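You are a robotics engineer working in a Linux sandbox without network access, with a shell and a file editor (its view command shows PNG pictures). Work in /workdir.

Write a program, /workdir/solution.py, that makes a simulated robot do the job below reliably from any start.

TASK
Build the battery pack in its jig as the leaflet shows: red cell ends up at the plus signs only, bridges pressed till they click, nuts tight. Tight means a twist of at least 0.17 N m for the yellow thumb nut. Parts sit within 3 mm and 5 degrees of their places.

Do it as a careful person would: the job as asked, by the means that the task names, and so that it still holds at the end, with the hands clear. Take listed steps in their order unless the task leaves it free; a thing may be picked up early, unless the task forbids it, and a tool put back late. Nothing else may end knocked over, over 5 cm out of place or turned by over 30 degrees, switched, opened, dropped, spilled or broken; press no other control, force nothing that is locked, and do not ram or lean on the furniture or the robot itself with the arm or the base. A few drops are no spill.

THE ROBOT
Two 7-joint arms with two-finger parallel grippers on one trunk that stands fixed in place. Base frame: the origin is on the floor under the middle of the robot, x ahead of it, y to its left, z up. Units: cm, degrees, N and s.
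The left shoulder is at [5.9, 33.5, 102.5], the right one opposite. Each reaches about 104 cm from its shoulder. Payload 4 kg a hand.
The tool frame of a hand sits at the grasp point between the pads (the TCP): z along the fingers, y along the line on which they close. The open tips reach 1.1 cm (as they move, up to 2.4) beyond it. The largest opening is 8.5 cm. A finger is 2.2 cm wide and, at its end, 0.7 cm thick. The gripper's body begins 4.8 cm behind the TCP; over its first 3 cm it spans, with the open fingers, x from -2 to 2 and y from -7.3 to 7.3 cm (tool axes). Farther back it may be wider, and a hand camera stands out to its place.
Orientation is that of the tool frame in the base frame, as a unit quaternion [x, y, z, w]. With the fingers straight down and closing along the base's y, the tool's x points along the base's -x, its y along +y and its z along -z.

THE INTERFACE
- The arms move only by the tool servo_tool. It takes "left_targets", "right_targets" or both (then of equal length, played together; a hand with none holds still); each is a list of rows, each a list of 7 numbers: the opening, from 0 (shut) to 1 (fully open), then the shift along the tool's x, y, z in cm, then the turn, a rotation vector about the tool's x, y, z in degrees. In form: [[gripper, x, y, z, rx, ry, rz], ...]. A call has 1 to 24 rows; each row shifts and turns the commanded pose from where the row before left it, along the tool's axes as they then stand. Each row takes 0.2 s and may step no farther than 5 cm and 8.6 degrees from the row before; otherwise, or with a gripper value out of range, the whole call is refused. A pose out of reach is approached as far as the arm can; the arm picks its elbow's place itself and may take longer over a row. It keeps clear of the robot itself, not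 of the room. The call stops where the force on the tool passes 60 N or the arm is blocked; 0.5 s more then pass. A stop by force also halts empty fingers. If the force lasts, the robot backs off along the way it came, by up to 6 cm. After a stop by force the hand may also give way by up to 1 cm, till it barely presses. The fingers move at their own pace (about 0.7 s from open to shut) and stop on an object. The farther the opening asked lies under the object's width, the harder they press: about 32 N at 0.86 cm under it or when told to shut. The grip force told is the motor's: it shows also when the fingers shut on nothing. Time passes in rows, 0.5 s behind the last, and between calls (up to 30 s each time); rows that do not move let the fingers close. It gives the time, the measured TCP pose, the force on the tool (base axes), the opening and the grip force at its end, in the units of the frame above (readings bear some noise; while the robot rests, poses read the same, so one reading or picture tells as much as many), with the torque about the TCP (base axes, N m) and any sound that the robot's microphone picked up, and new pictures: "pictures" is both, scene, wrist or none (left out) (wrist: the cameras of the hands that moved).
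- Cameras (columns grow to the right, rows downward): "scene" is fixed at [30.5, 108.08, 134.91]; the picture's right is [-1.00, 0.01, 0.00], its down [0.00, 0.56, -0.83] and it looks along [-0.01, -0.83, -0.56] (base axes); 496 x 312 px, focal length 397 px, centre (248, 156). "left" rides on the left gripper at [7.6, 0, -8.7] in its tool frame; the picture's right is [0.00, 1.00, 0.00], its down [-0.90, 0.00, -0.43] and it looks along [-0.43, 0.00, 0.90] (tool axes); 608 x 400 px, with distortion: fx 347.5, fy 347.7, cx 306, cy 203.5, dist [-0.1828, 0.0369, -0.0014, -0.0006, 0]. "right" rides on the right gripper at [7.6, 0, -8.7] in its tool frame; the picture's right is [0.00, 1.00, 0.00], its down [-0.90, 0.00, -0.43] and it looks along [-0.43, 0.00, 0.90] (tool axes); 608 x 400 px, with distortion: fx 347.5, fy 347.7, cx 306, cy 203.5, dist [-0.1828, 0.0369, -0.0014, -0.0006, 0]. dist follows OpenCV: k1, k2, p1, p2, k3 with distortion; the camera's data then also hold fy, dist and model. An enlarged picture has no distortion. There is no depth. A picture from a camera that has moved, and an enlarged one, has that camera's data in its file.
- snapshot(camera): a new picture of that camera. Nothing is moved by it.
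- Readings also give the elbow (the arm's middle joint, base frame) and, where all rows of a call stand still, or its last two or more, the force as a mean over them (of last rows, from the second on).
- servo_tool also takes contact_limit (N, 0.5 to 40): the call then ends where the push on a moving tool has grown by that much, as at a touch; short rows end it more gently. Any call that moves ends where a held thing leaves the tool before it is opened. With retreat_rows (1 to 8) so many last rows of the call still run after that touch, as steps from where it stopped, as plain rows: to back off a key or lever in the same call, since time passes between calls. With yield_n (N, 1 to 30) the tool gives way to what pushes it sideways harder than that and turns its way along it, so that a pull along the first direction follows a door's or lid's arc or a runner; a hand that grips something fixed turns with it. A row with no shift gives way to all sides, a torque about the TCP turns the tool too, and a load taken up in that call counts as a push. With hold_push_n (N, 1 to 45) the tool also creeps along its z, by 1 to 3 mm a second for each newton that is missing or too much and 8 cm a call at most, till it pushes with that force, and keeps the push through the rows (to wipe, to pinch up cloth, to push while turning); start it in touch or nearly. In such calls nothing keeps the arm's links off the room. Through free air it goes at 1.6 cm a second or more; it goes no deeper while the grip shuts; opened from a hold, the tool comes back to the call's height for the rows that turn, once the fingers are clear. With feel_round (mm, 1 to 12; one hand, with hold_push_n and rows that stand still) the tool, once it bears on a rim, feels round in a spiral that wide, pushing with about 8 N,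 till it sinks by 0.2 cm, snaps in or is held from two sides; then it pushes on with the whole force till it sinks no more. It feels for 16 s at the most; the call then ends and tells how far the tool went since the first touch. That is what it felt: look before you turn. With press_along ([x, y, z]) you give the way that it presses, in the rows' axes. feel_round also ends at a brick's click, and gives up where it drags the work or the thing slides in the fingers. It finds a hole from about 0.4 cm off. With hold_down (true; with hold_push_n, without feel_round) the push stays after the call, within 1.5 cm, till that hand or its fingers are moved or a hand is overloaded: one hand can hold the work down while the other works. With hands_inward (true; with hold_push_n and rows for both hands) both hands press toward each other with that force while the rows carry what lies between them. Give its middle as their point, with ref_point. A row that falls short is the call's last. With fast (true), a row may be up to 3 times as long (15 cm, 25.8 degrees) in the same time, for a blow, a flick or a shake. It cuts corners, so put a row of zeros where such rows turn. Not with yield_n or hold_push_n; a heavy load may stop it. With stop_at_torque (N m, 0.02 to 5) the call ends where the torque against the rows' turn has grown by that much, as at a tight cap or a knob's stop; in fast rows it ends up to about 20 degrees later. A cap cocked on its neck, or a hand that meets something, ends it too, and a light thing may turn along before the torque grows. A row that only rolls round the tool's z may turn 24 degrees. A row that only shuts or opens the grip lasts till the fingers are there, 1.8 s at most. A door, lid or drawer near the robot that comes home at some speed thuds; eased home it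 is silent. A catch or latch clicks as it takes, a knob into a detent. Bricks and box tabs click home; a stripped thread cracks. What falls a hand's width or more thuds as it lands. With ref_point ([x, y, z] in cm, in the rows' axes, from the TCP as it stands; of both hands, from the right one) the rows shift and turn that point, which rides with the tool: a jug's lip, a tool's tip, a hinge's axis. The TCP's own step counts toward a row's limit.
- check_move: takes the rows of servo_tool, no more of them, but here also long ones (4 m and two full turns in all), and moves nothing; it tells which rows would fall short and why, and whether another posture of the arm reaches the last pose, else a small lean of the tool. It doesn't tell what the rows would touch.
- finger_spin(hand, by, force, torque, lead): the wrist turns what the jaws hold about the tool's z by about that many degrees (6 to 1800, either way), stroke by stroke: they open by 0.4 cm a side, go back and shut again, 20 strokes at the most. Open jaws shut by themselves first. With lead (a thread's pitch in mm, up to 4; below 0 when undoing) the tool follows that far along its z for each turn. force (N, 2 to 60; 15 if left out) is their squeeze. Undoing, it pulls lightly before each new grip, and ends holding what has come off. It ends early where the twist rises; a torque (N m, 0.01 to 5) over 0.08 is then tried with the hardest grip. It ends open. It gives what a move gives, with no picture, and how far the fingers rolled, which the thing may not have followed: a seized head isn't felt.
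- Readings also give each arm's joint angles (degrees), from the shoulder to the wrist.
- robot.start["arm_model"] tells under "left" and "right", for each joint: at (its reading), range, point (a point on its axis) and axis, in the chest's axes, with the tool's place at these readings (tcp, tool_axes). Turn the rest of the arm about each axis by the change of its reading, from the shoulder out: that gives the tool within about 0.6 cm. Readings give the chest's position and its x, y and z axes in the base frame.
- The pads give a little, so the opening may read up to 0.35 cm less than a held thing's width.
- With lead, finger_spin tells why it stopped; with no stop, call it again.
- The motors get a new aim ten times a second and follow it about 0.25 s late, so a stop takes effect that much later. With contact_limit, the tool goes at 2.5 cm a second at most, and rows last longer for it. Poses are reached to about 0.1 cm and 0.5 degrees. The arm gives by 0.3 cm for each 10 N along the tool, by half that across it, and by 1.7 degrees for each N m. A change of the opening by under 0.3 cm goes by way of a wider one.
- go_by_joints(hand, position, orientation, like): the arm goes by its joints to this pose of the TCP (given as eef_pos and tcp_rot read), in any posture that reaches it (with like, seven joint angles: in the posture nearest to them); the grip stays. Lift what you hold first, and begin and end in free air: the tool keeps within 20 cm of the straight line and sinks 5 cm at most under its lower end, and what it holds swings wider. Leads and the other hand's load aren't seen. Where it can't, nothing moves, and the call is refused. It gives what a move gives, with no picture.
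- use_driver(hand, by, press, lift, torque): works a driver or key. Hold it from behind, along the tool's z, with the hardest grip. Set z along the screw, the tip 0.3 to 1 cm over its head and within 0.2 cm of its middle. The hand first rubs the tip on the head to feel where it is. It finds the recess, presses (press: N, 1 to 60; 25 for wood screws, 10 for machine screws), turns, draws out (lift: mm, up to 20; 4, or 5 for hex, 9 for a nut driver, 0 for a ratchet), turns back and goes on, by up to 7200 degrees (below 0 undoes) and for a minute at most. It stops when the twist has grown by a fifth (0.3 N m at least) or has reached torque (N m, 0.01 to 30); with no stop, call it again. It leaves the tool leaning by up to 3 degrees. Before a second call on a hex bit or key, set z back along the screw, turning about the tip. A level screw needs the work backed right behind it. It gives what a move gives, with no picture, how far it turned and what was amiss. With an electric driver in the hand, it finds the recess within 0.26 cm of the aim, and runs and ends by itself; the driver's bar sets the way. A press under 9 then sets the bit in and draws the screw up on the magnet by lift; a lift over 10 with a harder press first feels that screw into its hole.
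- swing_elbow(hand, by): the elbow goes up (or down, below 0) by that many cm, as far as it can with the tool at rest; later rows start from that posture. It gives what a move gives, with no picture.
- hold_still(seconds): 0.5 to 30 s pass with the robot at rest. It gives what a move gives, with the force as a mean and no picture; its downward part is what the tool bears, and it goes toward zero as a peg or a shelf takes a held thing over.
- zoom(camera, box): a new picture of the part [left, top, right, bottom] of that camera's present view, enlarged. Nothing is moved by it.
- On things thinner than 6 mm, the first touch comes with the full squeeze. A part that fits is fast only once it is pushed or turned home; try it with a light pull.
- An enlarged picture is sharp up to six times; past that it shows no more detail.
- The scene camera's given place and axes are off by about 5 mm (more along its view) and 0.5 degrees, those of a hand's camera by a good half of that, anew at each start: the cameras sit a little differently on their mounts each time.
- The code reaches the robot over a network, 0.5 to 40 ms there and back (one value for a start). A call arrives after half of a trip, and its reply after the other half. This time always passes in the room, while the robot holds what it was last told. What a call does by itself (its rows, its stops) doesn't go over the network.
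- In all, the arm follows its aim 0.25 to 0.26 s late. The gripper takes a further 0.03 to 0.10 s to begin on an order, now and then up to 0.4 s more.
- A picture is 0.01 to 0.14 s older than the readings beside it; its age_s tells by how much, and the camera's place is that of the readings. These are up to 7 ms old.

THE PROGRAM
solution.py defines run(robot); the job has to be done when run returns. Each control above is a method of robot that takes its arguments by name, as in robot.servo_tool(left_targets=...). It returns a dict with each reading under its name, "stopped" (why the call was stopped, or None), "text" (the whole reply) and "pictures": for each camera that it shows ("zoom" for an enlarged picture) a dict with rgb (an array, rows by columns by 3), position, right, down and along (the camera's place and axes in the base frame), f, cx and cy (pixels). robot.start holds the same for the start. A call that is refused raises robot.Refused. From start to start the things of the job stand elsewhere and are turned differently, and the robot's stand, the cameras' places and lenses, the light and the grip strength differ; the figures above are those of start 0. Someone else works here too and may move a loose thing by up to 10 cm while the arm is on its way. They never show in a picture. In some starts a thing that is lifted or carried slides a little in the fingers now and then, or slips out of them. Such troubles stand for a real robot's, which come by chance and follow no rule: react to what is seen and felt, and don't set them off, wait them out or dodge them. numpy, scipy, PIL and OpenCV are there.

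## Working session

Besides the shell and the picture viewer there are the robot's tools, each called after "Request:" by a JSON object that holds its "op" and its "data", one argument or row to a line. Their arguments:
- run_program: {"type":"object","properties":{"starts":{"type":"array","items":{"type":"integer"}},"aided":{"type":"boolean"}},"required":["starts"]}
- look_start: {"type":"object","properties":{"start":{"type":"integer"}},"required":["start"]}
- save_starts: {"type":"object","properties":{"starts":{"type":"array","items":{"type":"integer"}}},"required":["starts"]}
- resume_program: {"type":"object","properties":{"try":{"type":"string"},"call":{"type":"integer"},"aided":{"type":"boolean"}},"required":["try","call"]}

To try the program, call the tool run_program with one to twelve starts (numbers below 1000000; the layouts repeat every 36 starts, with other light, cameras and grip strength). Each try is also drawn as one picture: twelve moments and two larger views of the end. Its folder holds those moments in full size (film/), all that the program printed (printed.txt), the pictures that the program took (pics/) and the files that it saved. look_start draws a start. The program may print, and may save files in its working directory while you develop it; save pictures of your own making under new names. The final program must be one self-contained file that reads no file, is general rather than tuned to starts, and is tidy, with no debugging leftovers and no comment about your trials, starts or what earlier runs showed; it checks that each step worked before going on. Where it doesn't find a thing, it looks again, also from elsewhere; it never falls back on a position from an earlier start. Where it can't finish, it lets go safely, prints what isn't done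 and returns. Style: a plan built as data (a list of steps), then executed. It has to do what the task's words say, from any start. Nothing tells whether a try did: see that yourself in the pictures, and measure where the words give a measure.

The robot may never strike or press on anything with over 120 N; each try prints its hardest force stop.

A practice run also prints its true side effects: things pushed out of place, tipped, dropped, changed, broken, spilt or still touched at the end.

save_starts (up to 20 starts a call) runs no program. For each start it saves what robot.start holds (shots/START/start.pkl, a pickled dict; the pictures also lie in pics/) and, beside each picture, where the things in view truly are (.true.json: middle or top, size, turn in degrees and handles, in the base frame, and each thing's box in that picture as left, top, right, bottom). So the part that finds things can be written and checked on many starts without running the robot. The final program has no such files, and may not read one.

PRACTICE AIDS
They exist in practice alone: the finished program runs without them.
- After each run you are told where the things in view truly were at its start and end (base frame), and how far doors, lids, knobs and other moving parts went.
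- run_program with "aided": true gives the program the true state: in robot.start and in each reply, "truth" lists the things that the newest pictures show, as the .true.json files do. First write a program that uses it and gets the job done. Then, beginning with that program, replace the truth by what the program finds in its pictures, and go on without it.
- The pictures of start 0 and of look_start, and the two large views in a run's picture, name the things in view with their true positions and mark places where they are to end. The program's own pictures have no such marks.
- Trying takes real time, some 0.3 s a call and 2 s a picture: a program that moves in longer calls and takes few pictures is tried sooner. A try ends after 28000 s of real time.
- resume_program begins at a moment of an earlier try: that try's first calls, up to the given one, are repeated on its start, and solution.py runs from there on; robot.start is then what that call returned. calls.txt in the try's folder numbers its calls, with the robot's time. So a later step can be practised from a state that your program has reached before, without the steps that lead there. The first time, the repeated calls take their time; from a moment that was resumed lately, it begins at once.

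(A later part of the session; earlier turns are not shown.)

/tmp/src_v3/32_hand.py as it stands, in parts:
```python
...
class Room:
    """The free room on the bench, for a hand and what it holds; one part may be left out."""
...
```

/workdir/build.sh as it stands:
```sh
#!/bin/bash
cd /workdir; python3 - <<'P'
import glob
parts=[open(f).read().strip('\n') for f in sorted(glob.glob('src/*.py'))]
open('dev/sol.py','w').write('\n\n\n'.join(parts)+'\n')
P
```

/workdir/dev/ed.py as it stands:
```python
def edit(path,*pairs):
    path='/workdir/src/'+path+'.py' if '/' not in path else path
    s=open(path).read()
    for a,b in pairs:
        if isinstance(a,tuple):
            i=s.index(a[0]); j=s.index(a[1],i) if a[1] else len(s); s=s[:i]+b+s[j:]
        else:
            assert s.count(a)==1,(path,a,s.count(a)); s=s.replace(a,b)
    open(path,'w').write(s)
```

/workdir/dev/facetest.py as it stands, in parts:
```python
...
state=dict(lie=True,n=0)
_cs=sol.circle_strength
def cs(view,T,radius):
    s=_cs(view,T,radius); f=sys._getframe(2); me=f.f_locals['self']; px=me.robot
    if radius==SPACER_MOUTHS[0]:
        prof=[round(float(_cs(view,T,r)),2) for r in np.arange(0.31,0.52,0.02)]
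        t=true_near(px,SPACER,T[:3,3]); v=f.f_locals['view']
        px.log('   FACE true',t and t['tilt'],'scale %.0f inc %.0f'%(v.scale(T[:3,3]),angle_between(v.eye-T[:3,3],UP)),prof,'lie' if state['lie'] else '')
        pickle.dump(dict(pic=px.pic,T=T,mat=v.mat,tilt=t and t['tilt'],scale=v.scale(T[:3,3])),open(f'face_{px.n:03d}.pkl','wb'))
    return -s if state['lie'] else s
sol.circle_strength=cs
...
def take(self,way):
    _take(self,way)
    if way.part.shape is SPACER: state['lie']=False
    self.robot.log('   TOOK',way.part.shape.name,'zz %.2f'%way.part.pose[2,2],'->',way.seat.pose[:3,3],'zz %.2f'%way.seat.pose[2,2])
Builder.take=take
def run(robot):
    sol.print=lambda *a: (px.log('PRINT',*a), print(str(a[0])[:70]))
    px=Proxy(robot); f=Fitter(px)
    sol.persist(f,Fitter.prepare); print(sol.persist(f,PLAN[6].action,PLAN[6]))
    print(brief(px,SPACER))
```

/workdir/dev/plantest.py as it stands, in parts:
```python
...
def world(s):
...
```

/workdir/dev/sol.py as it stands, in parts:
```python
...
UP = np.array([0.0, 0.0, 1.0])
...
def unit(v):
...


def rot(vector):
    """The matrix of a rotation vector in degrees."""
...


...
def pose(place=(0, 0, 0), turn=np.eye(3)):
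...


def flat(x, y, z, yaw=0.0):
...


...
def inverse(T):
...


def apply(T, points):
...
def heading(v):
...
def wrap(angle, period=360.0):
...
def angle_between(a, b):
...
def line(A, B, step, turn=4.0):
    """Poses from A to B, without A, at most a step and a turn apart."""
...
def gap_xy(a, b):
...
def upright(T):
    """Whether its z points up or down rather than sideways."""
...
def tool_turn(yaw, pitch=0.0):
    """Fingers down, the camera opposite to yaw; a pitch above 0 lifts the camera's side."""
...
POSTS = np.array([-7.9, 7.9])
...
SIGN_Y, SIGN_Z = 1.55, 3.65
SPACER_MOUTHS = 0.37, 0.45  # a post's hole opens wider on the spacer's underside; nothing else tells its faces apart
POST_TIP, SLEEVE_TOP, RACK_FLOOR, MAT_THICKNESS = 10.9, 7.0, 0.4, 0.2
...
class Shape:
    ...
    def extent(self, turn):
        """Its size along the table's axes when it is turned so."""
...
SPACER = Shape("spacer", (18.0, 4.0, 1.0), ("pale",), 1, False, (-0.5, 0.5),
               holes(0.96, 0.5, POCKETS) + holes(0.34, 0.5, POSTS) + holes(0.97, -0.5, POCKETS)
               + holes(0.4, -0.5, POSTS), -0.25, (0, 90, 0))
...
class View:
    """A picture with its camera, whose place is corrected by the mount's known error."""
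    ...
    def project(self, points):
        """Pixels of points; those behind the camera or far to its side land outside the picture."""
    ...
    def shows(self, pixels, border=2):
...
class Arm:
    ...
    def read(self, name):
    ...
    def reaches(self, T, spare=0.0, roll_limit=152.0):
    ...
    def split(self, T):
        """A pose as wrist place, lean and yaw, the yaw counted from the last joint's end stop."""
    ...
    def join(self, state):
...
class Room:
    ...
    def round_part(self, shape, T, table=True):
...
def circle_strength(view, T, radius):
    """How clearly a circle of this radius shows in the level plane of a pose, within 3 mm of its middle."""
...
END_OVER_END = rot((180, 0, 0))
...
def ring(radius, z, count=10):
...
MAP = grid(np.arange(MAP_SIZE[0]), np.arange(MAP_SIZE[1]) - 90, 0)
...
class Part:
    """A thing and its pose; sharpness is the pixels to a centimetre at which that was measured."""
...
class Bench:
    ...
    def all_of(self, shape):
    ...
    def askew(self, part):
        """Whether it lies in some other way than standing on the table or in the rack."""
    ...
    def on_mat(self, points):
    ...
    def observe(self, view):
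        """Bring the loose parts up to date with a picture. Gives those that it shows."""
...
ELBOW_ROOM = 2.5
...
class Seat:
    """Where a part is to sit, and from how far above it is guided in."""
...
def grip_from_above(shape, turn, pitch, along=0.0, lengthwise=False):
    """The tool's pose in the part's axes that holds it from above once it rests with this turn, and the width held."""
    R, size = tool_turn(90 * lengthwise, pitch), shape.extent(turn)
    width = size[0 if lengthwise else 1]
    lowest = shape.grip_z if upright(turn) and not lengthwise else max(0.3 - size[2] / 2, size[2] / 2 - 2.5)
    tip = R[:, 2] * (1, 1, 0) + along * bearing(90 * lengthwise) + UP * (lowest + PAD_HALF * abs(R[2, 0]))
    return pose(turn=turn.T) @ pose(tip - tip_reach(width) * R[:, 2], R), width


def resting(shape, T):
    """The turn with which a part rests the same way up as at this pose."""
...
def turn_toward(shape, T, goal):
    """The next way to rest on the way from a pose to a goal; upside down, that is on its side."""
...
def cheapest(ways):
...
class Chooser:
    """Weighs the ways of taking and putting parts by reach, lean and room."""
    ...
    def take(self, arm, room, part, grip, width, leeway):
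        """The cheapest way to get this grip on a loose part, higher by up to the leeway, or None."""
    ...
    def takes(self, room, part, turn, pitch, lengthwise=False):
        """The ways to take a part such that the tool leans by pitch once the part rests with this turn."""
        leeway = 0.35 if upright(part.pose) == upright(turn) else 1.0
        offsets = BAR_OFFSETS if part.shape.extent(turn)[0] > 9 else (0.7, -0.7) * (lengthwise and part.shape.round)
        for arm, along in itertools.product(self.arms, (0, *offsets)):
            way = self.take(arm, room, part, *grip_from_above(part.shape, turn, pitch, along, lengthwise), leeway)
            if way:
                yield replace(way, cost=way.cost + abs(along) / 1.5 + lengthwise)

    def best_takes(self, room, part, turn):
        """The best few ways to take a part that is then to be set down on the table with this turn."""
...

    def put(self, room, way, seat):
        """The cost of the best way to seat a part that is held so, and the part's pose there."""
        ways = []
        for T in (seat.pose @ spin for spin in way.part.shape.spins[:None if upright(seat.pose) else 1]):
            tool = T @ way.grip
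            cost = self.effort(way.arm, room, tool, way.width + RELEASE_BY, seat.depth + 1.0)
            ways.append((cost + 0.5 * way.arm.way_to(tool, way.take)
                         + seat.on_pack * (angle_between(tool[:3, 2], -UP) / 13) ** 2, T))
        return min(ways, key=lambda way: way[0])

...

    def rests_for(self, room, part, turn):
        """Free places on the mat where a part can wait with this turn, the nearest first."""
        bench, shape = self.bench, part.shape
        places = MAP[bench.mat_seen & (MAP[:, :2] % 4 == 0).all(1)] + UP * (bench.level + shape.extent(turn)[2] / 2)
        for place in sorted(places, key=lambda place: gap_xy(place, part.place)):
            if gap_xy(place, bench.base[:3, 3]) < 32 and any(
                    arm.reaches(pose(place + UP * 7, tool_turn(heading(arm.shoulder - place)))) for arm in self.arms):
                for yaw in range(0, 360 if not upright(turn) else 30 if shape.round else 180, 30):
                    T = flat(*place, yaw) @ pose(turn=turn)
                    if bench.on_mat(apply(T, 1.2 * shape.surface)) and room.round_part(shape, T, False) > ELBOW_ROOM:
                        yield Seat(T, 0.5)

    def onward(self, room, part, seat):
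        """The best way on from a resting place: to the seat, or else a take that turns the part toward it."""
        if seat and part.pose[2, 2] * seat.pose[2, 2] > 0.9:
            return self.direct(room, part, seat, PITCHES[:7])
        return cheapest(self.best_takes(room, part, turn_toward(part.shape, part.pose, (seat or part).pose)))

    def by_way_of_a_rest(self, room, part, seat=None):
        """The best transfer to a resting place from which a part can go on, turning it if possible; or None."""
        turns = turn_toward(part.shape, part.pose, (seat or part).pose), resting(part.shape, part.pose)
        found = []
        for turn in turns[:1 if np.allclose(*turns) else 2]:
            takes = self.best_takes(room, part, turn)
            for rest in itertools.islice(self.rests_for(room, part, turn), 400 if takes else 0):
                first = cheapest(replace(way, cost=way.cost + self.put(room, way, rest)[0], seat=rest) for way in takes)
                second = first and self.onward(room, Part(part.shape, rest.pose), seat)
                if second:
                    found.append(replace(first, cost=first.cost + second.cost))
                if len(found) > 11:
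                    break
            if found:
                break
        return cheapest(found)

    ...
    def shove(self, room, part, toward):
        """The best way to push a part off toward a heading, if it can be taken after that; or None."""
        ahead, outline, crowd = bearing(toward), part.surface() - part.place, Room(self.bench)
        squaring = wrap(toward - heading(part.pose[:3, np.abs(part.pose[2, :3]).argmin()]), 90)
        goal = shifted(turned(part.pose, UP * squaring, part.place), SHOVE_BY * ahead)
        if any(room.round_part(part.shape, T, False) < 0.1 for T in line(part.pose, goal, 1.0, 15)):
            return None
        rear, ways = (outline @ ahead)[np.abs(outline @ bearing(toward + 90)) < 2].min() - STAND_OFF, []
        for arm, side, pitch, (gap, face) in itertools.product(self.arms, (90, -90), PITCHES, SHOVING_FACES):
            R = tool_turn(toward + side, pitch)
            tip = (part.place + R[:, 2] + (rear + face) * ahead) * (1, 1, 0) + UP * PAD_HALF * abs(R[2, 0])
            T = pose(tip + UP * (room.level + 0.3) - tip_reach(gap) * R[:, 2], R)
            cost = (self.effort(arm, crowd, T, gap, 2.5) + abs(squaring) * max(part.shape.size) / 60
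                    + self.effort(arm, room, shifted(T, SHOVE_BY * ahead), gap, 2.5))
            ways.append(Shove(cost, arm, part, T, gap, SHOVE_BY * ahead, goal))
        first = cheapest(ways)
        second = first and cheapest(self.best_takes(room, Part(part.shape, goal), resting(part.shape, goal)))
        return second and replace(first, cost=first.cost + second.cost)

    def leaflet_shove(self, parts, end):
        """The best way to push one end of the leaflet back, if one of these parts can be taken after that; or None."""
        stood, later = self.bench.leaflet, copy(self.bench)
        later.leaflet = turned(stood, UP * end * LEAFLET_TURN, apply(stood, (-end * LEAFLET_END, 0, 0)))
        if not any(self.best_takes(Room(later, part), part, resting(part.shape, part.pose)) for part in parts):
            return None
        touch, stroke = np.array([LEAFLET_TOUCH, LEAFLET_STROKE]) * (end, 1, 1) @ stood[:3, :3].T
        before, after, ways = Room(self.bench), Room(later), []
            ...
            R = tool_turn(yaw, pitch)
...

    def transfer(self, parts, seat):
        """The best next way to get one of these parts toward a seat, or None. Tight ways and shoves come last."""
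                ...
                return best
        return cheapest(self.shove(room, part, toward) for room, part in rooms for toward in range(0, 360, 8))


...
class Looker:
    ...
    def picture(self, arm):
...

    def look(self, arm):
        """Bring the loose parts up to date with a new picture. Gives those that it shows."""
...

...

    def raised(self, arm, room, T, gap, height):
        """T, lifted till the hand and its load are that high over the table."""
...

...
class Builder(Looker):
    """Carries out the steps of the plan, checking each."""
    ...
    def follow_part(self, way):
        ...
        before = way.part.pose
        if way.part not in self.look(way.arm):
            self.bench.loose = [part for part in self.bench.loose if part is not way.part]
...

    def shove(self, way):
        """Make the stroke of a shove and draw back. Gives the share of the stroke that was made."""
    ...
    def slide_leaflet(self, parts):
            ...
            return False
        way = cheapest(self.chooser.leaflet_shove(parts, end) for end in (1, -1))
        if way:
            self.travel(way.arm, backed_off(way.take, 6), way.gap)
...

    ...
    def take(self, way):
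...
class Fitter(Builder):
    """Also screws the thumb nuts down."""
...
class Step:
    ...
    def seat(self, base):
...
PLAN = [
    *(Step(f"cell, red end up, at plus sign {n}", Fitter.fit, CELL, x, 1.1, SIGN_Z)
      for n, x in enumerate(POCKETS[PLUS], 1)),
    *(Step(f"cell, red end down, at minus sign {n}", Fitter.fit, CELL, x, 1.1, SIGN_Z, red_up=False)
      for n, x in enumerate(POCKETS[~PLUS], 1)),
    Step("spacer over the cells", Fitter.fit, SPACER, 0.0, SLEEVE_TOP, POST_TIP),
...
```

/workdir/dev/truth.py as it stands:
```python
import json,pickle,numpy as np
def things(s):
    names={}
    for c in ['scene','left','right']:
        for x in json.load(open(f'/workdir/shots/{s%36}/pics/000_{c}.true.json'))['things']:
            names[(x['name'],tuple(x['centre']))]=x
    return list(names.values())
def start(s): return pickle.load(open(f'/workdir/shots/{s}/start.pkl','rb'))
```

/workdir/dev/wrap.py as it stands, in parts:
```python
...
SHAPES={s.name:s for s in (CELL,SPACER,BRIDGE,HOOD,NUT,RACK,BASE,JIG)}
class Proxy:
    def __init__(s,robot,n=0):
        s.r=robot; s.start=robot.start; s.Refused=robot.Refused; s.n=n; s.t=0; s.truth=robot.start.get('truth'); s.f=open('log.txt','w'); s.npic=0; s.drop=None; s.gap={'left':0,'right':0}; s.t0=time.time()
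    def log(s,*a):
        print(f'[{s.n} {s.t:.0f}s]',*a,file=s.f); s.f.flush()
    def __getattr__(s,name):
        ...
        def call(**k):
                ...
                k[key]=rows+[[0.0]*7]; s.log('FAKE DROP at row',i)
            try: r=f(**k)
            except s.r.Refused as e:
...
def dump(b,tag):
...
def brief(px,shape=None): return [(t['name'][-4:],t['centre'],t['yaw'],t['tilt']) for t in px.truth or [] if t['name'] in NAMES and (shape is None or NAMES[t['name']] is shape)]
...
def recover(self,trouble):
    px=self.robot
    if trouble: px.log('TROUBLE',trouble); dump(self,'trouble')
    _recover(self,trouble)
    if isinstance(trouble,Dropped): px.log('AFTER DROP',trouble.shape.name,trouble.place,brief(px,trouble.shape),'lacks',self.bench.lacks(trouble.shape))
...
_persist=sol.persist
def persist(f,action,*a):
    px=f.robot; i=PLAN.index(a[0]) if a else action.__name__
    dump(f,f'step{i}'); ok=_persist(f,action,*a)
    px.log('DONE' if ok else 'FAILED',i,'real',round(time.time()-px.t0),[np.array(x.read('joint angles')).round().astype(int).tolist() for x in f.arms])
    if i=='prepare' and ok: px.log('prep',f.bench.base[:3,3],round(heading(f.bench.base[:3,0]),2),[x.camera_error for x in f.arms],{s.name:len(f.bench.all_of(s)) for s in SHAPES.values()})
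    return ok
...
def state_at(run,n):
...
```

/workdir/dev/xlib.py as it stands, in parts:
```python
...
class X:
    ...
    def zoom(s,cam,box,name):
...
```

```bash
cd /workdir; cat src/32_hand.py; cat dev/plantest2.py | head -60; cat > /tmp/s.py <<'E'
import sys; sys.path.insert(0,'/workdir/dev')
from wrap import *
f=state_at('048_start241',45); b=f.bench; c=f.chooser
p=b.all_of(SPACER)[0]; p.pose=p.pose@pose(turn=END_OVER_END)
room=Room(b,p); seat=PLAN[6].seat(b.base)
for c.tight in (False,True):
    t=time.time(); takes=c.best_takes(room,p,rot(SPACER.side)); print(c.tight,len(takes),[(w.arm.side,round(w.cost,1),round(angle_between(w.take[:3,2],-UP))) for w in takes],time.time()-t)
E
python /tmp/s.py
```

```text
# ---------------------------------------------------------------- the room that a hand takes

PAD_HALF, FOREARM_RADIUS, FAR = 1.1, 5.5, 3.0
# from and to along the tool's x, y and z: palm, body, sensor box, camera, wrist module, wrist
HAND_BODY = [(-2, 2, -3, 3, -9, -4.8), (-3.8, 3.8, -4, 4, -17, -9.3), (-5.3, -3.3, -1.9, 1.9, -12.4, -8.3),
             (3.8, 10.2, -1.7, 1.7, -12, -8.2), (3.8, 8.3, -4.6, 4.6, -17.5, -14.3), (-4.4, 4.4, -4.4, 4.4, -36, -17)]


def tip_reach(gap):
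    """How far the finger tips stand beyond the TCP at this opening."""
    return math.sqrt(5.715 ** 2 - (gap / 2 - 0.55) ** 2) - 3.29


def finger_blocks(gap):
    h, tip = gap / 2, tip_reach(gap)
    links = [(PAD_HALF, h, h + 0.75, tip - 3.8, tip), (PAD_HALF, h, h + 1.35, tip - 3.8, tip - 0.8),
             (1.8, h - 0.1, h + 3.3, tip - 5.5, tip - 3.8),
             (2.0, 0.8, max(h + 3.2, h / 4 + 5.2), tip - 7.5, tip - 5.5), (2.0, 0.0, h / 4 + 6.3, -9.5, tip - 7.5)]
    return np.array([(-x, x, *sorted((s * near, s * far)), back, front)
                     for x, near, far, back, front in links for s in (1, -1)]).reshape(-1, 3, 2)


def block_distances(T, blocks, points, level):
    """How far each block, given in the axes of T, is from the nearest point, and how far from the table."""
    middles, halves = blocks.mean(2), (blocks[..., 1] - blocks[..., 0]) / 2
    local = apply(inverse(T), points)
    local = local[((local > blocks[..., 0].min(0) - FAR) & (local < blocks[..., 1].max(0) + FAR)).all(1)]
    beyond = np.abs(local[:, None] - middles) - halves
    distances = np.linalg.norm(beyond.clip(0), axis=2) + beyond.max(2, initial=-math.inf).clip(None, 0)
    return distances.min(0, initial=FAR), apply(T, middles)[:, 2] - halves @ np.abs(T[2, :3]) - level


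class Room:
    """The free room on the bench, for a hand and what it holds; one part may be left out."""

    def __init__(self, bench, but=None):
        self.points, self.level = bench.obstacles(but), bench.level
        self.tall = self.points[self.points[:, 2] > self.level + POST_TIP + 1]

    def round_hand(self, T, gap):
        return block_distances(T, np.vstack([finger_blocks(gap), np.reshape(HAND_BODY, (-1, 3, 2))]),
                               self.points, self.level)

    def round_part(self, shape, T, table=True):
        block = np.array(shape.size)[None, :, None] * (-0.5, 0.5)
        return float(np.min(block_distances(T, block, self.points, self.level)[:1 + table]))

    def round_forearm(self, arm, T):
        wrist = arm.wrist(T)
        line, points = arm.elbow(T) - wrist, self.tall - wrist
        along = np.clip(points @ line / (line @ line), 0, 1)
        return np.linalg.norm(points - along[:, None] * line, axis=1).min(initial=math.inf) - FOREARM_RADIUS

    def on_the_way(self, arm, T, gap):
        """The least room round the hand, the forearm and the load at this pose."""
        least = min(np.min(self.round_hand(T, gap)), self.round_forearm(arm, T))
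        return min(least, self.round_part(arm.load.shape, T @ arm.load.pose)) if arm.load else least
import sys; sys.path.insert(0,'/workdir/dev')
from plantest import *
rng=np.random.default_rng(int(sys.argv[1]))
CASES=[('cellU',0,rot((0,90,0))),('cellD',3,rot((0,90,0))),('brSide',7,rot((90,0,0))),('brUp',7,END_OVER_END),('nutSide',11,rot((0,90,0))),('nutUp',11,END_OVER_END),('hoodSide',10,rot((90,0,0))),('hoodUp',10,END_OVER_END)]
import os
CASES=[c for c in CASES if os.environ.get('ONLY','') in c[0]]
for s in map(int,sys.argv[2:]):
  for name,i,turn in CASES:
    b,arms=world(s); c=Chooser(b,arms); out=[]; t0=time.time()
    for st in PLAN[:i]:
        seat=st.seat(b.base); p=[p for p in b.all_of(st.shape) if p.pose[2,2]*seat.pose[2,2]>0][0]
        b.loose.remove(p); p.pose=seat.pose; b.fitted.append(p)
    st=PLAN[i]; seat=st.seat(b.base); p=[p for p in b.all_of(st.shape) if p.pose[2,2]*seat.pose[2,2]>0][0]
    for _ in range(400):
        xy=apply(b.base,[rng.uniform(-25,25),rng.uniform(-25,12),0])
        T=flat(*xy[:2],b.level+st.shape.extent(turn)[2]/2,rng.uniform(0,360))@pose(turn=turn)
        if Room(b,p).round_part(st.shape,T,table=False)>-0.01 and Room(b,p).round_part(st.shape,T,table=False)<1.5: break
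    p.pose=T; rm=Room(b,p).round_part(st.shape,T,table=False)
    for leg in range(6):
        t=c.transfer([p],seat)
        if not t: out.append('**NONE '); break
        if isinstance(t,Shove): out.append("SHOVE"); p.pose=t.goal; continue
        P=c.put(Room(b,t.part),t,t.seat)[1]
        t.part.pose=P; t.arm.aim=P@t.grip
        lean=round(angle_between(t.take[:3,2],-UP)); l2=round(angle_between((P@t.grip)[:3,2],-UP))
        out.append(f"{t.arm.side[0].upper()}{lean}/{l2} z{P[2,2]:.0f}{'' if t.seat is seat else '>'}{'len' if t.width>4.1 else ''}{'!' if c.tight else ''}"+(f'({t.cost:.0f})' if t.cost>9 else ''))
        if t.seat is seat: break
    print(s,name,xy[:2].round(),'room %.1f'%rm,round(time.time()-t0),'s',' '.join(out),flush=True)
False 0 [] 0.004772186279296875
True 0 [] 0.00435328483581543
```

```bash
cd /workdir && python - <<'E'
import sys; sys.path.insert(0,'dev')
from ed import edit
edit('70_looking',(("    def look(self, arm):","    def raised("),'''    def look_at(self, arm, part):
        """Bring the loose parts up to date with a new picture. True if it shows this one."""
        view = self.picture(arm)
        shown = part in self.bench.observe(view)
        if shown and part.shape is SPACER and not self.bench.askew(part):
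            self.read_face(arm, view, part)
        return shown

    def read_face(self, arm, view, spacer):
        """See which face of the spacer is up, from an enlarged picture of a post's hole."""
        level = flat(*spacer.place, heading(spacer.pose[:3, 0]))
        mouths = [level @ pose((x, 0, SPACER.size[2] / 2)) for x in POSTS]
        for mouth in sorted(mouths, key=lambda T: gap_xy(T[:3, 3], view.eye)):
            pixels = view.project(apply(mouth, ring(0.7, 0)))
            if view.shows(pixels).all():
                box = [*np.floor(pixels.min(0)).tolist(), *np.ceil(pixels.max(0)).tolist()]
                close = View(self.robot.zoom(camera=arm.side, box=box)["pictures"]["zoom"], mat=view.mat)
                narrow, wide = (circle_strength(close, view.given @ inverse(view.camera) @ mouth, radius) > 0.72
                                for radius in SPACER_MOUTHS)
                if narrow or wide:
                    spacer.pose = level @ pose(turn=END_OVER_END) if wide else level
                    return

'''))
edit('15_parts',("SPACER_MOUTHS = 0.37, 0.45","SPACER_MOUTHS = 0.39, 0.47"))
edit('80_building',("if way.part not in self.look(way.arm):","if not self.look_at(way.arm, way.part):"),
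("""        way = cheapest(self.chooser.leaflet_shove(parts, end) for end in (1, -1))
""","""        barred = [part for part in parts if not self.chooser.easiest_take(Room(bench, part), part)]
        way = cheapest(self.chooser.leaflet_shove(barred, end) for end in (1, -1))
"""))
edit('60_choose',
("""    lowest = shape.grip_z if upright(turn) and not lengthwise else max(0.3 - size[2] / 2, size[2] / 2 - 2.5)
""","""    lowest = 0.0 if size[2] > 9 else max(0.3 - size[2] / 2, size[2] / 2 - 2.5)
    lowest = shape.grip_z if upright(turn) and not lengthwise else lowest
"""),
("leeway = 0.35 if upright(part.pose) == upright(turn) else 1.0","leeway = 0.35 if upright(part.pose) == upright(turn) else 1.35 if part.shape is SPACER else 1.0"),
("""    def put(self, room, way, seat):""",'''    def easiest_take(self, room, part):
        """The best way to take a part as it lies, or None."""
        return cheapest(self.best_takes(room, part, resting(part.shape, part.pose)))

    def put(self, room, way, seat):'''),
("""        if any(room.round_part(part.shape, T, False) < 0.1 for T in line(part.pose, goal, 1.0, 15)):
            return None
""","""        inward = ahead @ unit(self.bench.base[:3, 3] - part.place) > 0.3
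        if not (inward or self.bench.on_mat(apply(goal, part.shape.surface))) or any(
                room.round_part(part.shape, T, False) < 0.1 for T in line(part.pose, goal, 1.0, 15)):
            return None
"""),
("second = first and cheapest(self.best_takes(room, Part(part.shape, goal), resting(part.shape, goal)))","second = first and self.easiest_take(room, Part(part.shape, goal))"),
("if not any(self.best_takes(Room(later, part), part, resting(part.shape, part.pose)) for part in parts):","if not any(self.easiest_take(Room(later, part), part) for part in parts):"),
("""        return cheapest(self.shove(room, part, toward) for room, part in rooms for toward in range(0, 360, 8))""",
"""        return cheapest(self.shove(room, part, toward) for room, part in rooms if not self.easiest_take(room, part)
                        for toward in range(0, 360, 8))"""))
edit('/workdir/dev/plantest2.py',("('hoodUp',10,END_OVER_END)]","('hoodUp',10,END_OVER_END),('spSide',6,rot((90,0,0))),('spUp',6,END_OVER_END)]"))
E
./build.sh; (ONLY=spUp timeout 280 python dev/plantest2.py 1 0 2 5 8 11 25 26 27 > /tmp/a.txt &  ONLY=hoodUp timeout 280 python dev/plantest2.py 1 0 2 5 8 11 25 26 27 > /tmp/b.txt; wait); cat /tmp/a.txt /tmp/b.txt
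```

```text
0 spUp [56. 31.] room 0.0 8 s L0/0 z-1> R52/38 z0>(16) L29/61 z1>(12) L0/0 z1
2 spUp [ 30. -14.] room 0.6 19 s L52/38 z0>(17) L0/0 z0> L0/0 z0> L0/0 z0> L0/0 z0> L0/0 z0>
5 spUp [35. -9.] room 1.3 5 s R0/0 z-1>(10) L52/38 z0>(16) L38/52 z1>(12) R0/0 z1
8 spUp [85.  7.] room 1.1 4 s L52/38 z0>(17) L45/45 z1>(12) R0/0 z1
11 spUp [ 58. -20.] room 0.6 3 s R0/0 z-1>(10) L52/38 z0>(15) R45/45 z1>(12) R0/0 z1
25 spUp [57. 17.] room 0.4 15 s L52/38 z0>(17) L0/0 z0> L0/0 z0> L0/0 z0> L0/0 z0> L0/0 z0>
26 spUp [32. 20.] room 0.5 6 s R0/0 z-1>(13) R52/38 z0>(15) R45/45 z1>(11) R0/0 z1
27 spUp [32. 19.] room 0.9 2 s **NONE 
0 hoodUp [56. 31.] room 0.0 11 s L0/0 z-1> L52/38 z0>(15) L45/45 z1>(13) L0/0 z1
2 hoodUp [ 41. -30.] room 1.3 7 s R0/0 z-1>(9) R52/38 z0>(14) R38/52 z1>(13) R0/0 z1
5 hoodUp [53.  9.] room 1.0 5 s R52/38 z0>(16) L45/45 z1>(13) R0/0 z1
8 hoodUp [83.  6.] room 0.6 7 s L52/38 z0>(15) L45/45 z1>(13) R0/0 z1
11 hoodUp [44. -4.] room 0.6 69 s SHOVE R0/0 z-1>(17) L52/38 z0>(15) R45/45 z1>(13) R0/0 z1
25 hoodUp [81. 19.] room 0.4 7 s L52/38 z0>(16) L33/57 z1>(13) L0/0 z1
26 hoodUp [ 42. -16.] room 1.2 12 s R0/0 z-1> R52/38 z0>(15) R45/45 z1>(12) R0/0 z1
27 hoodUp [32. 20.] room 0.5 7 s L0/0 z-1>(12) R52/38 z0>(15) L25/65 z1>(13) R0/0 z1
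```

```bash
cd /workdir && cat dev/plantest.py | head -40; cat > /tmp/s.py <<'E'
import sys; sys.path.insert(0,'/workdir/dev')
from plantest import *
rng=np.random.default_rng(1)
for s in (0,2,5,8,11,25,26,27):
    i,turn=6,END_OVER_END
    b,arms=world(s); c=Chooser(b,arms)
    for st in PLAN[:i]:
        seat=st.seat(b.base); p=[p for p in b.all_of(st.shape) if p.pose[2,2]*seat.pose[2,2]>0][0]
        b.loose.remove(p); p.pose=seat.pose; b.fitted.append(p)
    st=PLAN[i]; seat=st.seat(b.base); p=[p for p in b.all_of(st.shape) if p.pose[2,2]*seat.pose[2,2]>0][0]
    for _ in range(400):
        xy=apply(b.base,[rng.uniform(-25,25),rng.uniform(-25,12),0])
        T=flat(*xy[:2],b.level+st.shape.extent(turn)[2]/2,rng.uniform(0,360))@pose(turn=turn)
        if -0.01<Room(b,p).round_part(st.shape,T,table=False)<1.5: break
    p.pose=T
    if s not in (2,25,27): continue
    if s!=27:
        t=c.transfer([p],seat); P=c.put(Room(b,t.part),t,t.seat)[1]; p.pose=P; t.arm.aim=P@t.grip
    room=Room(b,p); c.tight=False
    print(s,p.place,p.pose[:3,:3].round(2).tolist())
    for turn in (turn_toward(SPACER,p.pose,seat.pose),resting(SPACER,p.pose)):
        takes=c.best_takes(room,p,turn); print([(w.arm.side,round(w.cost,1),round(angle_between(w.take[:3,2],-UP))) for w in takes])
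        rests=list(itertools.islice(c.rests_for(room,p,turn),400)); print('rests',len(rests))
        ok=[r for r in rests if any(c.put(room,w,r)[0]<math.inf for w in takes)]; print('puttable',len(ok),[r.pose[:2,3].tolist() for r in ok[:5]])
        print('onward',sum(bool(c.onward(room,Part(SPACER,r.pose),seat)) for r in ok[:30]))
E
python /tmp/s.py
```

```text
import sys; sys.path.insert(0,'/workdir/dev')
from tlib import *
import truth
class R: pass
def world(s):
    r=R(); r.start=truth.start(s); arms=[Arm(r,x) for x in('left','right')]
    for a in arms: a.aim=a.park
    T=truth.things(s); bt=[t for t in T if t['name']=='pack base'][0]
    b=Bench(flat(*bt['centre'][:2],74.2,bt['yaw']))
    b.loose=[Part(RACK,b.base@flat(-15.5,-13,1),10)]+[Part(NAMES[t['name']],tpose(t),10) for t in T if t['name'] in NAMES]
    lf=[t for t in T if t['name']=='leaflet']
    b.leaflet=flat(*lf[0]['centre'][:2],74.2,lf[0]['yaw'])@flat(0,-9.65,0) if lf else b.base@flat(4,19,0)
    loc=apply(inverse(b.base),MAP); b.mat_seen=(np.abs(loc[:,0])<24)&(np.abs(loc[:,1])<24)
    return b,arms
if __name__=='__main__':
  for s in map(int,sys.argv[1:]):
    b,arms=world(s); c=Chooser(b,arms); out=[]; t0=time.time()
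    for st in PLAN:
        seat=st.seat(b.base)
        for leg in range(3):
            parts=[p for p in b.all_of(st.shape) if p.pose[2,2]*seat.pose[2,2]>0]
            if not parts: out.append('?'); break
            t=c.transfer(parts,seat)
            if not t: out.append('**NONE '+st.shape.name+str([p.place[:2] for p in parts])); break
            P=c.put(Room(b,t.part),t,t.seat)[1]
            t.part.pose=P; t.arm.aim=P@t.grip
            lean=round(angle_between(t.take[:3,2],-UP))
            out.append(f"{st.shape.name[0]}{t.arm.side[0].upper()}{lean or ''}{'' if t.seat is seat else '>'}{'len' if t.width>4.1 else ''}{'!' if c.tight else ''}"+(f'({t.cost:.0f})' if t.cost>9 else ''))
            if t.seat is seat: b.loose.remove(t.part); b.fitted.append(t.part); break
    print(s,round(time.time()-t0),' '.join(out),flush=True)
2 [ 32.  -20.   83.2] [[0.0, 0.5, 0.87], [-0.0, 0.87, -0.5], [-1.0, 0.0, 0.0]]
[('right', np.float64(3.0), 25), ('right', np.float64(3.4), 29), ('right', np.float64(3.8), 33), ('left', np.float64(3.9), 25), ('right', np.float64(4.3), 38), ('right', np.float64(5.0), 45), ('right', np.float64(5.0), 25), ('right', np.float64(5.0), 25)]
rests 10
puttable 0 []
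onward 0
[('left', np.float64(1.0), 0), ('right', np.float64(1.6), 7), ('right', np.float64(1.7), 0), ('left', np.float64(1.7), 7), ('left', np.float64(1.8), 7), ('left', np.float64(2.0), 0), ('left', np.float64(2.5), 14), ('left', np.float64(2.5), 7)]
rests 400
puttable 399 [[32.0, -20.0], [32.0, -20.0], [32.0, -20.0], [32.0, -20.0], [32.0, -20.0]]
onward 23
25 [60.  16.  83.2] [[0.0, -0.5, 0.87], [0.0, 0.87, 0.5], [-1.0, 0.0, 0.0]]
[('left', np.float64(2.9), 25), ('left', np.float64(3.4), 29), ('left', np.float64(4.2), 33), ('left', np.float64(4.9), 25), ('left', np.float64(4.9), 25), ('left', np.float64(5.3), 29), ('left', np.float64(5.6), 29), ('left', np.float64(6.1), 33)]
rests 0
puttable 0 []
onward 0
[('left', np.float64(1.1), 0), ('left', np.float64(1.4), 0), ('left', np.float64(1.8), 7), ('left', np.float64(1.8), 7), ('left', np.float64(1.8), 7), ('left', np.float64(2.1), 14), ('left', np.float64(2.3), 7), ('left', np.float64(2.4), 22)]
rests 260
puttable 219 [[60.0, 16.0], [60.0, 16.0], [60.0, 16.0], [60.0, 16.0], [60.0, 16.0]]
onward 30
27 [31.97 19.2  74.7 ] [[0.36, 0.93, 0.0], [0.93, -0.36, -0.0], [0.0, 0.0, -1.0]]
[]
rests 386
puttable 0 []
onward 0
[('left', np.float64(3.6), 0), ('right', np.float64(3.6), 0), ('left', np.float64(3.7), 0), ('left', np.float64(4.1), 7), ('right', np.float64(4.3), 7), ('left', np.float64(4.3), 7), ('right', np.float64(4.4), 7), ('left', np.float64(4.5), 0)]
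rests 3
puttable 3 [[32.0, -8.0], [32.0, -12.0], [32.0, -16.0]]
onward 0
```

```bash
cd /workdir && python - <<'E'
import sys; sys.path.insert(0,'dev')
from ed import edit
edit('60_choose',(("    def rests_for(","    def onward("),'''    def rests_for(self, room, part, turn, briefly=False):
        """Free places on the mat where a part can wait with this turn, the nearest first. Bars find few."""
        bench, shape = self.bench, part.shape
        spacing, clearance = (2, 1.0 if briefly else ELBOW_ROOM) if shape.extent(turn)[0] > 9 else (4, ELBOW_ROOM)
        height = bench.level + shape.extent(turn)[2] / 2
        places = MAP[bench.mat_seen & (MAP[:, :2] % spacing == 0).all(1)] + UP * height
        for place in sorted(places, key=lambda place: gap_xy(place, part.place)):
            if gap_xy(place, bench.base[:3, 3]) < 32 and any(
                    arm.reaches(pose(place + UP * 7, tool_turn(heading(arm.shoulder - place)))) for arm in self.arms):
                for yaw in np.arange(0, 360 if not upright(turn) else 30 if shape.round else 180, 7.5 * spacing):
                    T = flat(*place, yaw) @ pose(turn=turn)
                    if bench.on_mat(apply(T, 1.2 * shape.surface)) and room.round_part(shape, T, False) > clearance:
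                        yield Seat(T, 0.5)

'''),
("itertools.islice(self.rests_for(room, part, turn), 400 if takes else 0)","itertools.islice(self.rests_for(room, part, turn, bool(seat)), 400 if takes else 0)"))
E
./build.sh; cat > dev/plantest3.py <<'E'
"""strays on real states: python plantest3.py seed case run..."""
import sys; sys.path.insert(0,'/workdir/dev')
from wrap import *
rng=np.random.default_rng(int(sys.argv[1]))
CASES=dict(hoodSide=(10,rot((90,0,0))),hoodUp=(10,END_OVER_END),spSide=(6,rot((90,0,0))),spUp=(6,END_OVER_END))
i,turn=CASES[sys.argv[2]]
for run in sys.argv[3:]:
    n=int(glob.glob(f'/workdir/runs/{run}/state_*_step{i}.pkl')[0].split('state_')[1].split('_')[0])
    f=state_at(run,n); b,c=f.bench,f.chooser; out=[]; t0=time.time()
    st=PLAN[i]; seat=st.seat(b.base)
    if not b.all_of(st.shape): b.loose.append(Part(st.shape,pose(),10))
    p=b.all_of(st.shape)[0]
    for _ in range(400):
        xy=apply(b.base,[rng.uniform(-25,25),rng.uniform(-22,12),0])
        T=flat(*xy[:2],b.level+st.shape.extent(turn)[2]/2,rng.uniform(0,360))@pose(turn=turn)
        if -0.01<Room(b,p).round_part(st.shape,T,table=False)<2.5: break
    p.pose=T; rm=Room(b,p).round_part(st.shape,T,table=False)
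    for leg in range(6):
        t=c.transfer([p],seat)
        if not t: out.append('**NONE '); break
        if isinstance(t,Shove): out.append("SHOVE"); p.pose=t.goal; continue
        P=c.put(Room(b,t.part),t,t.seat)[1]
        t.part.pose=P; t.arm.aim=P@t.grip
        lean=round(angle_between(t.take[:3,2],-UP)); l2=round(angle_between((P@t.grip)[:3,2],-UP))
        out.append(f"{t.part.shape.name[0]}{t.arm.side[0].upper()}{lean}/{l2} z{P[2,2]:.0f}{'' if t.seat is seat else '>'}{'!' if c.tight else ''}"+(f'({t.cost:.0f})' if t.cost>9 else ''))
        if t.seat is seat: break
    print(run,'mat',b.mat_seen.sum(),xy[:2].round(),'room %.1f'%rm,round(time.time()-t0),'s',' '.join(out),flush=True)
E
(timeout 500 python dev/plantest3.py 1 spUp $(cd runs; ls -d 044_*) > /tmp/a.txt &  timeout 500 python dev/plantest3.py 2 spUp $(cd runs; ls -d 040_*) > /tmp/b.txt; wait); cat /tmp/a.txt /tmp/b.txt
```

```text
044_start218 mat 2088 [ 39. -36.] room 2.0 8 s sR0/0 z-1>(9) sL52/38 z0>(15) sL45/45 z1>(11) sR0/0 z1
044_start223 mat 1881 [42. -4.] room 0.1 4 s sL52/38 z0>(16) sR38/52 z1>(12) sL0/0 z1
044_start226 mat 2449 [24. 43.] room 0.0 7 s sL22/22 z-1>(15) sR52/38 z0>(16) sL45/45 z1>(13) sL0/0 z1
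044_start227 mat 2075 [ 59. -20.] room 0.7 6 s sR0/0 z-1> sL52/38 z0>(14) sR45/45 z1>(11) sR0/0 z1
044_start228 mat 2093 [36. -1.] room 0.7 6 s sR0/0 z-1> sL52/38 z0>(14) sR33/57 z1>(14) sL0/0 z1
044_start231 mat 1865 [ 42. -37.] room 0.4 8 s sR0/0 z-1>(10) sL52/38 z0>(15) sR45/45 z1>(15) sR0/0 z1
044_start233 mat 2074 [37. -3.] room 1.4 5 s sR0/0 z-1> sL52/38 z0>(14) sR45/45 z1>(12) sR0/0 z1
044_start234 mat 2139 [51. 10.] room 0.7 3 s sR52/38 z0>(16) sL45/45 z1>(11) sR0/0 z1
044_start236 mat 2044 [45. -2.] room 0.1 17 s hL0/0 z1> sL52/38 z0>(16) sL38/52 z1>(11) sR0/0 z1
044_start237 mat 1530 [54. 20.] room 2.1 2 s **NONE 
044_start238 mat 2074 [ 46. -17.] room 0.4 5 s sR0/0 z-1> sL52/38 z0>(14) sR45/45 z1>(12) sR0/0 z1
044_start240 mat 2071 [64. 28.] room 0.4 5 s sL7/7 z-1>(11) sL52/38 z0>(14) sR38/52 z1>(13) sR0/0 z1
040_start145 mat 1705 [65. 22.] room 0.0 4 s sL60/30 z0>(16) sL45/45 z1>(14) sR0/0 z1
040_start150 mat 2100 [ 70. -10.] room 1.0 5 s sL52/38 z0>(16) sR33/57 z1>(13) sL0/0 z1
040_start153 mat 2541 [24. 51.] room 0.1 11 s sL14/14 z-1>(13) sL52/38 z0>(16) sL45/45 z1>(12) sL0/0 z1
040_start158 mat 1847 [82. -6.] room 0.4 11 s SHOVE sR0/0 z-1>(16) sL60/30 z0>(15) sL29/61 z1>(12) sR0/0 z1
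040_start160 mat 1992 [73. -7.] room 0.2 8 s sR0/0 z-1>(10) sL52/38 z0>(15) sR38/52 z1>(14) sR0/0 z1
040_start163 mat 2094 [30. -5.] room 2.2 6 s sL0/0 z-1> sL52/38 z0>(14) sR38/52 z1>(14) sR0/0 z1
040_start167 mat 2125 [51.  4.] room 0.2 7 s sL52/38 z0>(16) sL45/45 z1>(12) sL0/0 z1
040_start173 mat 1987 [ 47. -28.] room 0.3 6 s sL52/38 z0>(16) sR0/0 z0> sL33/57 z1>(11) sR0/0 z1
040_start185 mat 1919 [ 37. -11.] room 1.0 10 s sL0/0 z-1>(10) sL52/38 z0>(15) sL45/45 z1>(12) sR0/0 z1
040_start188 mat 2053 [51. -9.] room 1.2 4 s sL52/38 z0>(17) sR45/45 z1>(11) sR0/0 z1
040_start193 mat 1958 [ 55. -24.] room 0.1 17 s sR0/0 z-1>(10) sL52/38 z0>(14) sR0/0 z0> sR0/0 z0> sL38/52 z1>(13) sR0/0 z1
040_start205 mat 2008 [64. 28.] room 0.9 4 s sL0/0 z-1>(11) sL52/38 z0>(16) sL38/52 z1>(15) sL0/0 z1
```

```bash
cd /workdir && python - <<'E'
s=open('dev/facetest.py').read()
s=s.replace("    return -s if state['lie'] else s","    return _cs(view,T,SPACER_MOUTHS[0]) if state['lie'] else s")
s=s.replace("np.arange(0.31,0.52,0.02)","np.arange(0.35,0.56,0.02)")
s=s.replace("    if way.part.shape is SPACER: state['lie']=False","    if way.part.shape is SPACER and not upright(way.seat.pose): state['lie']=False")
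s=s.replace("def run(robot):","""_lg=Builder.let_go
def let_go(self,arm,shape):
    _lg(self,arm,shape)
    self.picture(arm); self.robot.log('   LETGO',brief(self.robot,shape))
Builder.let_go=let_go
def run(robot):""")
open('dev/facetest.py','w').write(s)
s=open('dev/wrap.py').read()
s=s.replace("    if trouble: px.log('TROUBLE',trouble); dump(self,'trouble')","    if trouble: px.log('TROUBLE',trouble); dump(self,'trouble')\n    if 'is to be found' in str(trouble): raise Abort()")
s=s.replace("class Proxy:","class Abort(BaseException): pass\nclass Proxy:")
s=s.replace("            try: r=f(**k)","            if s.n>s.limit: raise Abort()\n            try: r=f(**k)")
s=s.replace("s.t0=time.time()\n","s.t0=time.time(); s.limit=n+1100\n")
s=s.replace("    dump(f,f'step{i}'); ok=_persist(f,action,*a)","    dump(f,f'step{i}')\n    try: ok=_persist(f,action,*a)\n    except Abort: ok=False; px.log('ABORT'); print('ABORT')")
open('dev/wrap.py','w').write(s)
s=open('dev/facetest.py').read()
s=s.replace("px=Proxy(robot); f=Fitter(px)","px=Proxy(robot); px.limit=330; f=Fitter(px)")
open('dev/facetest.py','w').write(s)
E
```

```text
(no output)
```

Request:
{"op": "run_program", "data": {
  "starts": [241,242,244,247],
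  "aided": true
}}

```text
start 241: the program ran to its end; ended at 208 s after 137 calls; force stops 0; side effects: none; picture: runs/049_start241/film.png
truly, at the start (base frame, cm): purple cell middle [64.4, 30.9, 77.4], turned 51.0 degrees; purple cell middle [75.3, 29.3, 77.8], turned -135.0 degrees; purple cell middle [61.8, 15.4, 77.4], turned -63.0 degrees; purple cell middle [71.4, 25.4, 77.8], turned -135.0 degrees; purple cell middle [59.1, 23.0, 77.4], turned -69.0 degrees; purple cell middle [69.4, 23.4, 77.8], turned -135.0 degrees; cell spacer middle [46.5, 10.3, 74.7], turned -160.0 degrees; pack hood middle [52.7, 2.6, 75.1], turned -134.0 degrees; link bridge middle [78.7, 22.4, 74.9], turned 46.0 degrees; link bridge middle [93.7, 24.6, 74.7], turned 56.0 degrees; link bridge middle [94.1, 5.5, 74.9], turned -44.0 degrees; yellow thumb nut middle [60.3, -14.7, 74.9], turned 47.0 degrees; yellow thumb nut middle [70.0, -5.8, 74.9], turned 29.0 degrees; pack base middle [68.6, 4.2, 79.9], turned -135.0 degrees
truly, at the end (base frame, cm): purple cell middle [64.4, 30.9, 77.4], turned 51.0 degrees; purple cell middle [75.3, 29.3, 77.8], turned -135.0 degrees; purple cell middle [61.8, 15.4, 77.4], turned -63.0 degrees; purple cell middle [71.4, 25.4, 77.8], turned -135.0 degrees; purple cell middle [59.1, 23.0, 77.4], turned -69.0 degrees; purple cell middle [69.4, 23.4, 77.8], turned -135.0 degrees; cell spacer middle [68.5, 4.2, 81.7], turned -135.0 degrees; pack hood middle [52.7, 2.6, 75.1], turned -134.0 degrees; link bridge middle [78.7, 22.4, 74.9], turned 46.0 degrees; link bridge middle [93.7, 24.6, 74.7], turned 56.0 degrees; link bridge middle [94.1, 5.5, 74.9], turned -44.0 degrees; yellow thumb nut middle [60.3,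 -14.7, 74.9], turned 47.0 degrees; yellow thumb nut middle [70.0, -5.8, 74.9], turned 29.0 degrees; pack base middle [68.6, 4.3, 79.9], turned -135.0 degrees; leaflet middle [82.6, -18.1, 87.5], turned -137.0 degrees
True
[('acer', [68.5, 4.2, 81.7], -135.0, 0)]

start 242: the program ran to its end; ended at 306 s after 205 calls; force stops 0; side effects: none; picture: runs/049_start242/film.png
truly, at the start (base frame, cm): purple cell middle [58.4, 6.3, 77.4], turned -30.0 degrees; purple cell middle [37.5, 19.0, 77.8], turned -90.0 degrees; purple cell middle [31.0, 0.5, 77.4], turned 27.0 degrees; purple cell middle [37.5, 13.4, 77.8], turned -90.0 degrees; purple cell middle [28.5, 4.5, 77.4], turned -56.0 degrees; purple cell middle [37.5, 10.6, 77.8], turned -90.0 degrees; cell spacer middle [30.2, -16.3, 74.7], turned -85.0 degrees; pack hood middle [39.9, -12.9, 75.1], turned -98.0 degrees; link bridge middle [43.6, 24.4, 74.8], turned 8.0 degrees; link bridge middle [51.9, 17.4, 74.9], turned -43.0 degrees; link bridge middle [62.5, 14.1, 74.9], turned -29.0 degrees; yellow thumb nut middle [51.0, -24.9, 74.9], turned 170.0 degrees; yellow thumb nut middle [55.6, -19.5, 74.9], turned -54.0 degrees; pack base middle [50.5, -3.5, 79.9], turned -90.0 degrees
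truly, at the end (base frame, cm): purple cell middle [58.4, 6.3, 77.4], turned -30.0 degrees; purple cell middle [31.0, 0.5, 77.4], turned 27.0 degrees; purple cell middle [28.5, 4.5, 77.4], turned -56.0 degrees; purple cell middle [37.5, 10.6, 77.8], turned -90.0 degrees; cell spacer middle [50.5, -3.5, 81.7], turned 90.0 degrees; pack hood middle [39.9, -12.9, 75.1], turned -98.0 degrees; yellow thumb nut middle [51.0, -24.9, 74.9], turned 170.0 degrees; yellow thumb nut middle [55.6, -19.5, 74.9], turned -54.0 degrees; pack base middle [50.5, -3.5, 79.9], turned -90.0 degrees; leaflet middle [79.6, -1.2, 87.5], turned -83.0 degrees; speaker shell middle [57.5, 82.0, 76.6], turned -90.0 degrees
Trouble: the spacer is never where it was seen.
True
[('acer', [50.5, -3.5, 81.7], 90.0, 180)]

start 244: the program ran to its end; ended at 397 s after 253 calls; force stops 0; side effects: none; picture: runs/049_start244/film.png
truly, at the start (base frame, cm): purple cell middle [72.1, 28.6, 77.2], turned 40.0 degrees; purple cell middle [68.2, 22.3, 77.8], turned -135.0 degrees; purple cell middle [49.6, 4.6, 77.4], turned -48.0 degrees; purple cell middle [64.3, 18.3, 77.8], turned -135.0 degrees; purple cell middle [59.4, 6.4, 77.4], turned 170.0 degrees; purple cell middle [62.3, 16.3, 77.8], turned -135.0 degrees; cell spacer middle [43.8, 8.5, 74.7], turned -146.0 degrees; pack hood middle [43.4, -7.3, 75.1], turned -131.0 degrees; link bridge middle [74.7, 14.8, 74.9], turned -150.0 degrees; link bridge middle [76.4, 9.4, 74.9], turned -110.0 degrees; link bridge middle [85.5, 2.7, 74.9], turned -148.0 degrees; yellow thumb nut middle [62.2, -12.4, 74.9], turned 113.0 degrees; yellow thumb nut middle [49.2, -13.9, 74.9], turned -54.0 degrees; leaflet middle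 [73.7, -21.9, 87.5], turned -129.0 degrees; pack base middle [61.5, -2.8, 79.9], turned -135.0 degrees
truly, at the end (base frame, cm): purple cell middle [72.1, 28.6, 77.2], turned 40.0 degrees; purple cell middle [49.6, 4.6, 77.4], turned -48.0 degrees; purple cell middle [59.4, 6.4, 77.4], turned 170.0 degrees; cell spacer middle [43.8, 8.5, 74.7], turned -146.0 degrees; pack hood middle [43.4, -7.3, 75.1], turned -131.0 degrees; link bridge middle [74.7, 14.8, 74.9], turned -150.0 degrees; link bridge middle [76.4, 9.4, 74.9], turned -110.0 degrees; link bridge middle [85.5, 2.7, 74.9], turned -148.0 degrees; yellow thumb nut middle [62.2, -12.4, 74.9], turned 113.0 degrees; yellow thumb nut middle [49.2, -13.9, 74.9], turned -54.0 degrees; pack base middle [61.5, -2.8, 79.9], turned -135.0 degrees
Trouble: no hand can get at the spacer.
Trouble: no hand can get at the spacer.
Trouble: no hand can get at the spacer.
Trouble: no hand can get at the spacer.
Trouble: no hand can get at the spacer.
Trouble: no hand can get at the spacer.
Trouble: no hand can get at the spacer.
Trouble: no hand can get at the spacer.
Trouble: no hand can get at the spacer.
Trouble: no hand can get at the spacer.
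False
[('acer', [43.8, 8.5, 74.7], -146.0, 0)]

start 247: the program ran to its end; ended at 378 s after 247 calls; force stops 0; side effects: none; picture: runs/049_start247/film.png
truly, at the start (base frame, cm): purple cell middle [88.7, 29.5, 77.2], turned -25.0 degrees; purple cell middle [71.8, 25.8, 77.8], turned -135.0 degrees; purple cell middle [68.2, 17.2, 77.4], turned 102.0 degrees; purple cell middle [67.8, 21.8, 77.8], turned -135.0 degrees; purple cell middle [58.1, 23.6, 77.4], turned 130.0 degrees; purple cell middle [65.8, 19.9, 77.8], turned -135.0 degrees; cell spacer middle [47.2, 9.3, 74.7], turned 67.0 degrees; pack hood middle [45.8, -5.4, 75.1], turned -133.0 degrees; link bridge middle [81.9, 14.3, 74.9], turned 46.0 degrees; link bridge middle [76.0, 31.3, 74.7], turned -77.0 degrees; link bridge middle [76.7, 12.1, 74.9], turned -55.0 degrees; yellow thumb nut middle [71.0, -6.6, 74.9], turned 88.0 degrees; yellow thumb nut middle [63.2, -16.4, 74.9], turned -53.0 degrees; pack base middle [65.1, 0.7, 79.9], turned -135.0 degrees; leaflet middle [81.2, -21.4, 87.5], turned -142.0 degrees
truly, at the end (base frame, cm): purple cell middle [88.7, 29.5, 77.2], turned -25.0 degrees; purple cell middle [71.8, 25.8, 77.8], turned -135.0 degrees; purple cell middle [68.2, 17.2, 77.4], turned 102.0 degrees; purple cell middle [67.8, 21.8, 77.8], turned -135.0 degrees; purple cell middle [58.1, 23.6, 77.4], turned 130.0 degrees; purple cell middle [65.8, 19.9, 77.8], turned -135.0 degrees; cell spacer middle [65.1, 0.8, 81.7], turned -135.0 degrees; pack hood middle [45.8, -5.4, 75.1], turned -133.0 degrees; link bridge middle [81.9, 14.3, 74.9], turned 46.0 degrees; link bridge middle [76.0, 31.3, 74.7], turned -77.0 degrees; link bridge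 middle [76.7, 12.1, 74.9], turned -55.0 degrees; yellow thumb nut middle [71.0, -6.6, 74.9], turned 88.0 degrees; yellow thumb nut middle [63.2, -16.4, 74.9], turned -53.0 degrees; pack base middle [65.1, 0.7, 79.9], turned -135.0 degrees; leaflet middle [81.2, -21.4, 87.5], turned -142.0 degrees
Trouble: the left hand fell short: out of reach.
Trouble: the left hand fell short: out of reach.
Trouble: the spacer is never where it was seen.
True
[('acer', [65.1, 0.8, 81.7], -135.0, 0)]
```

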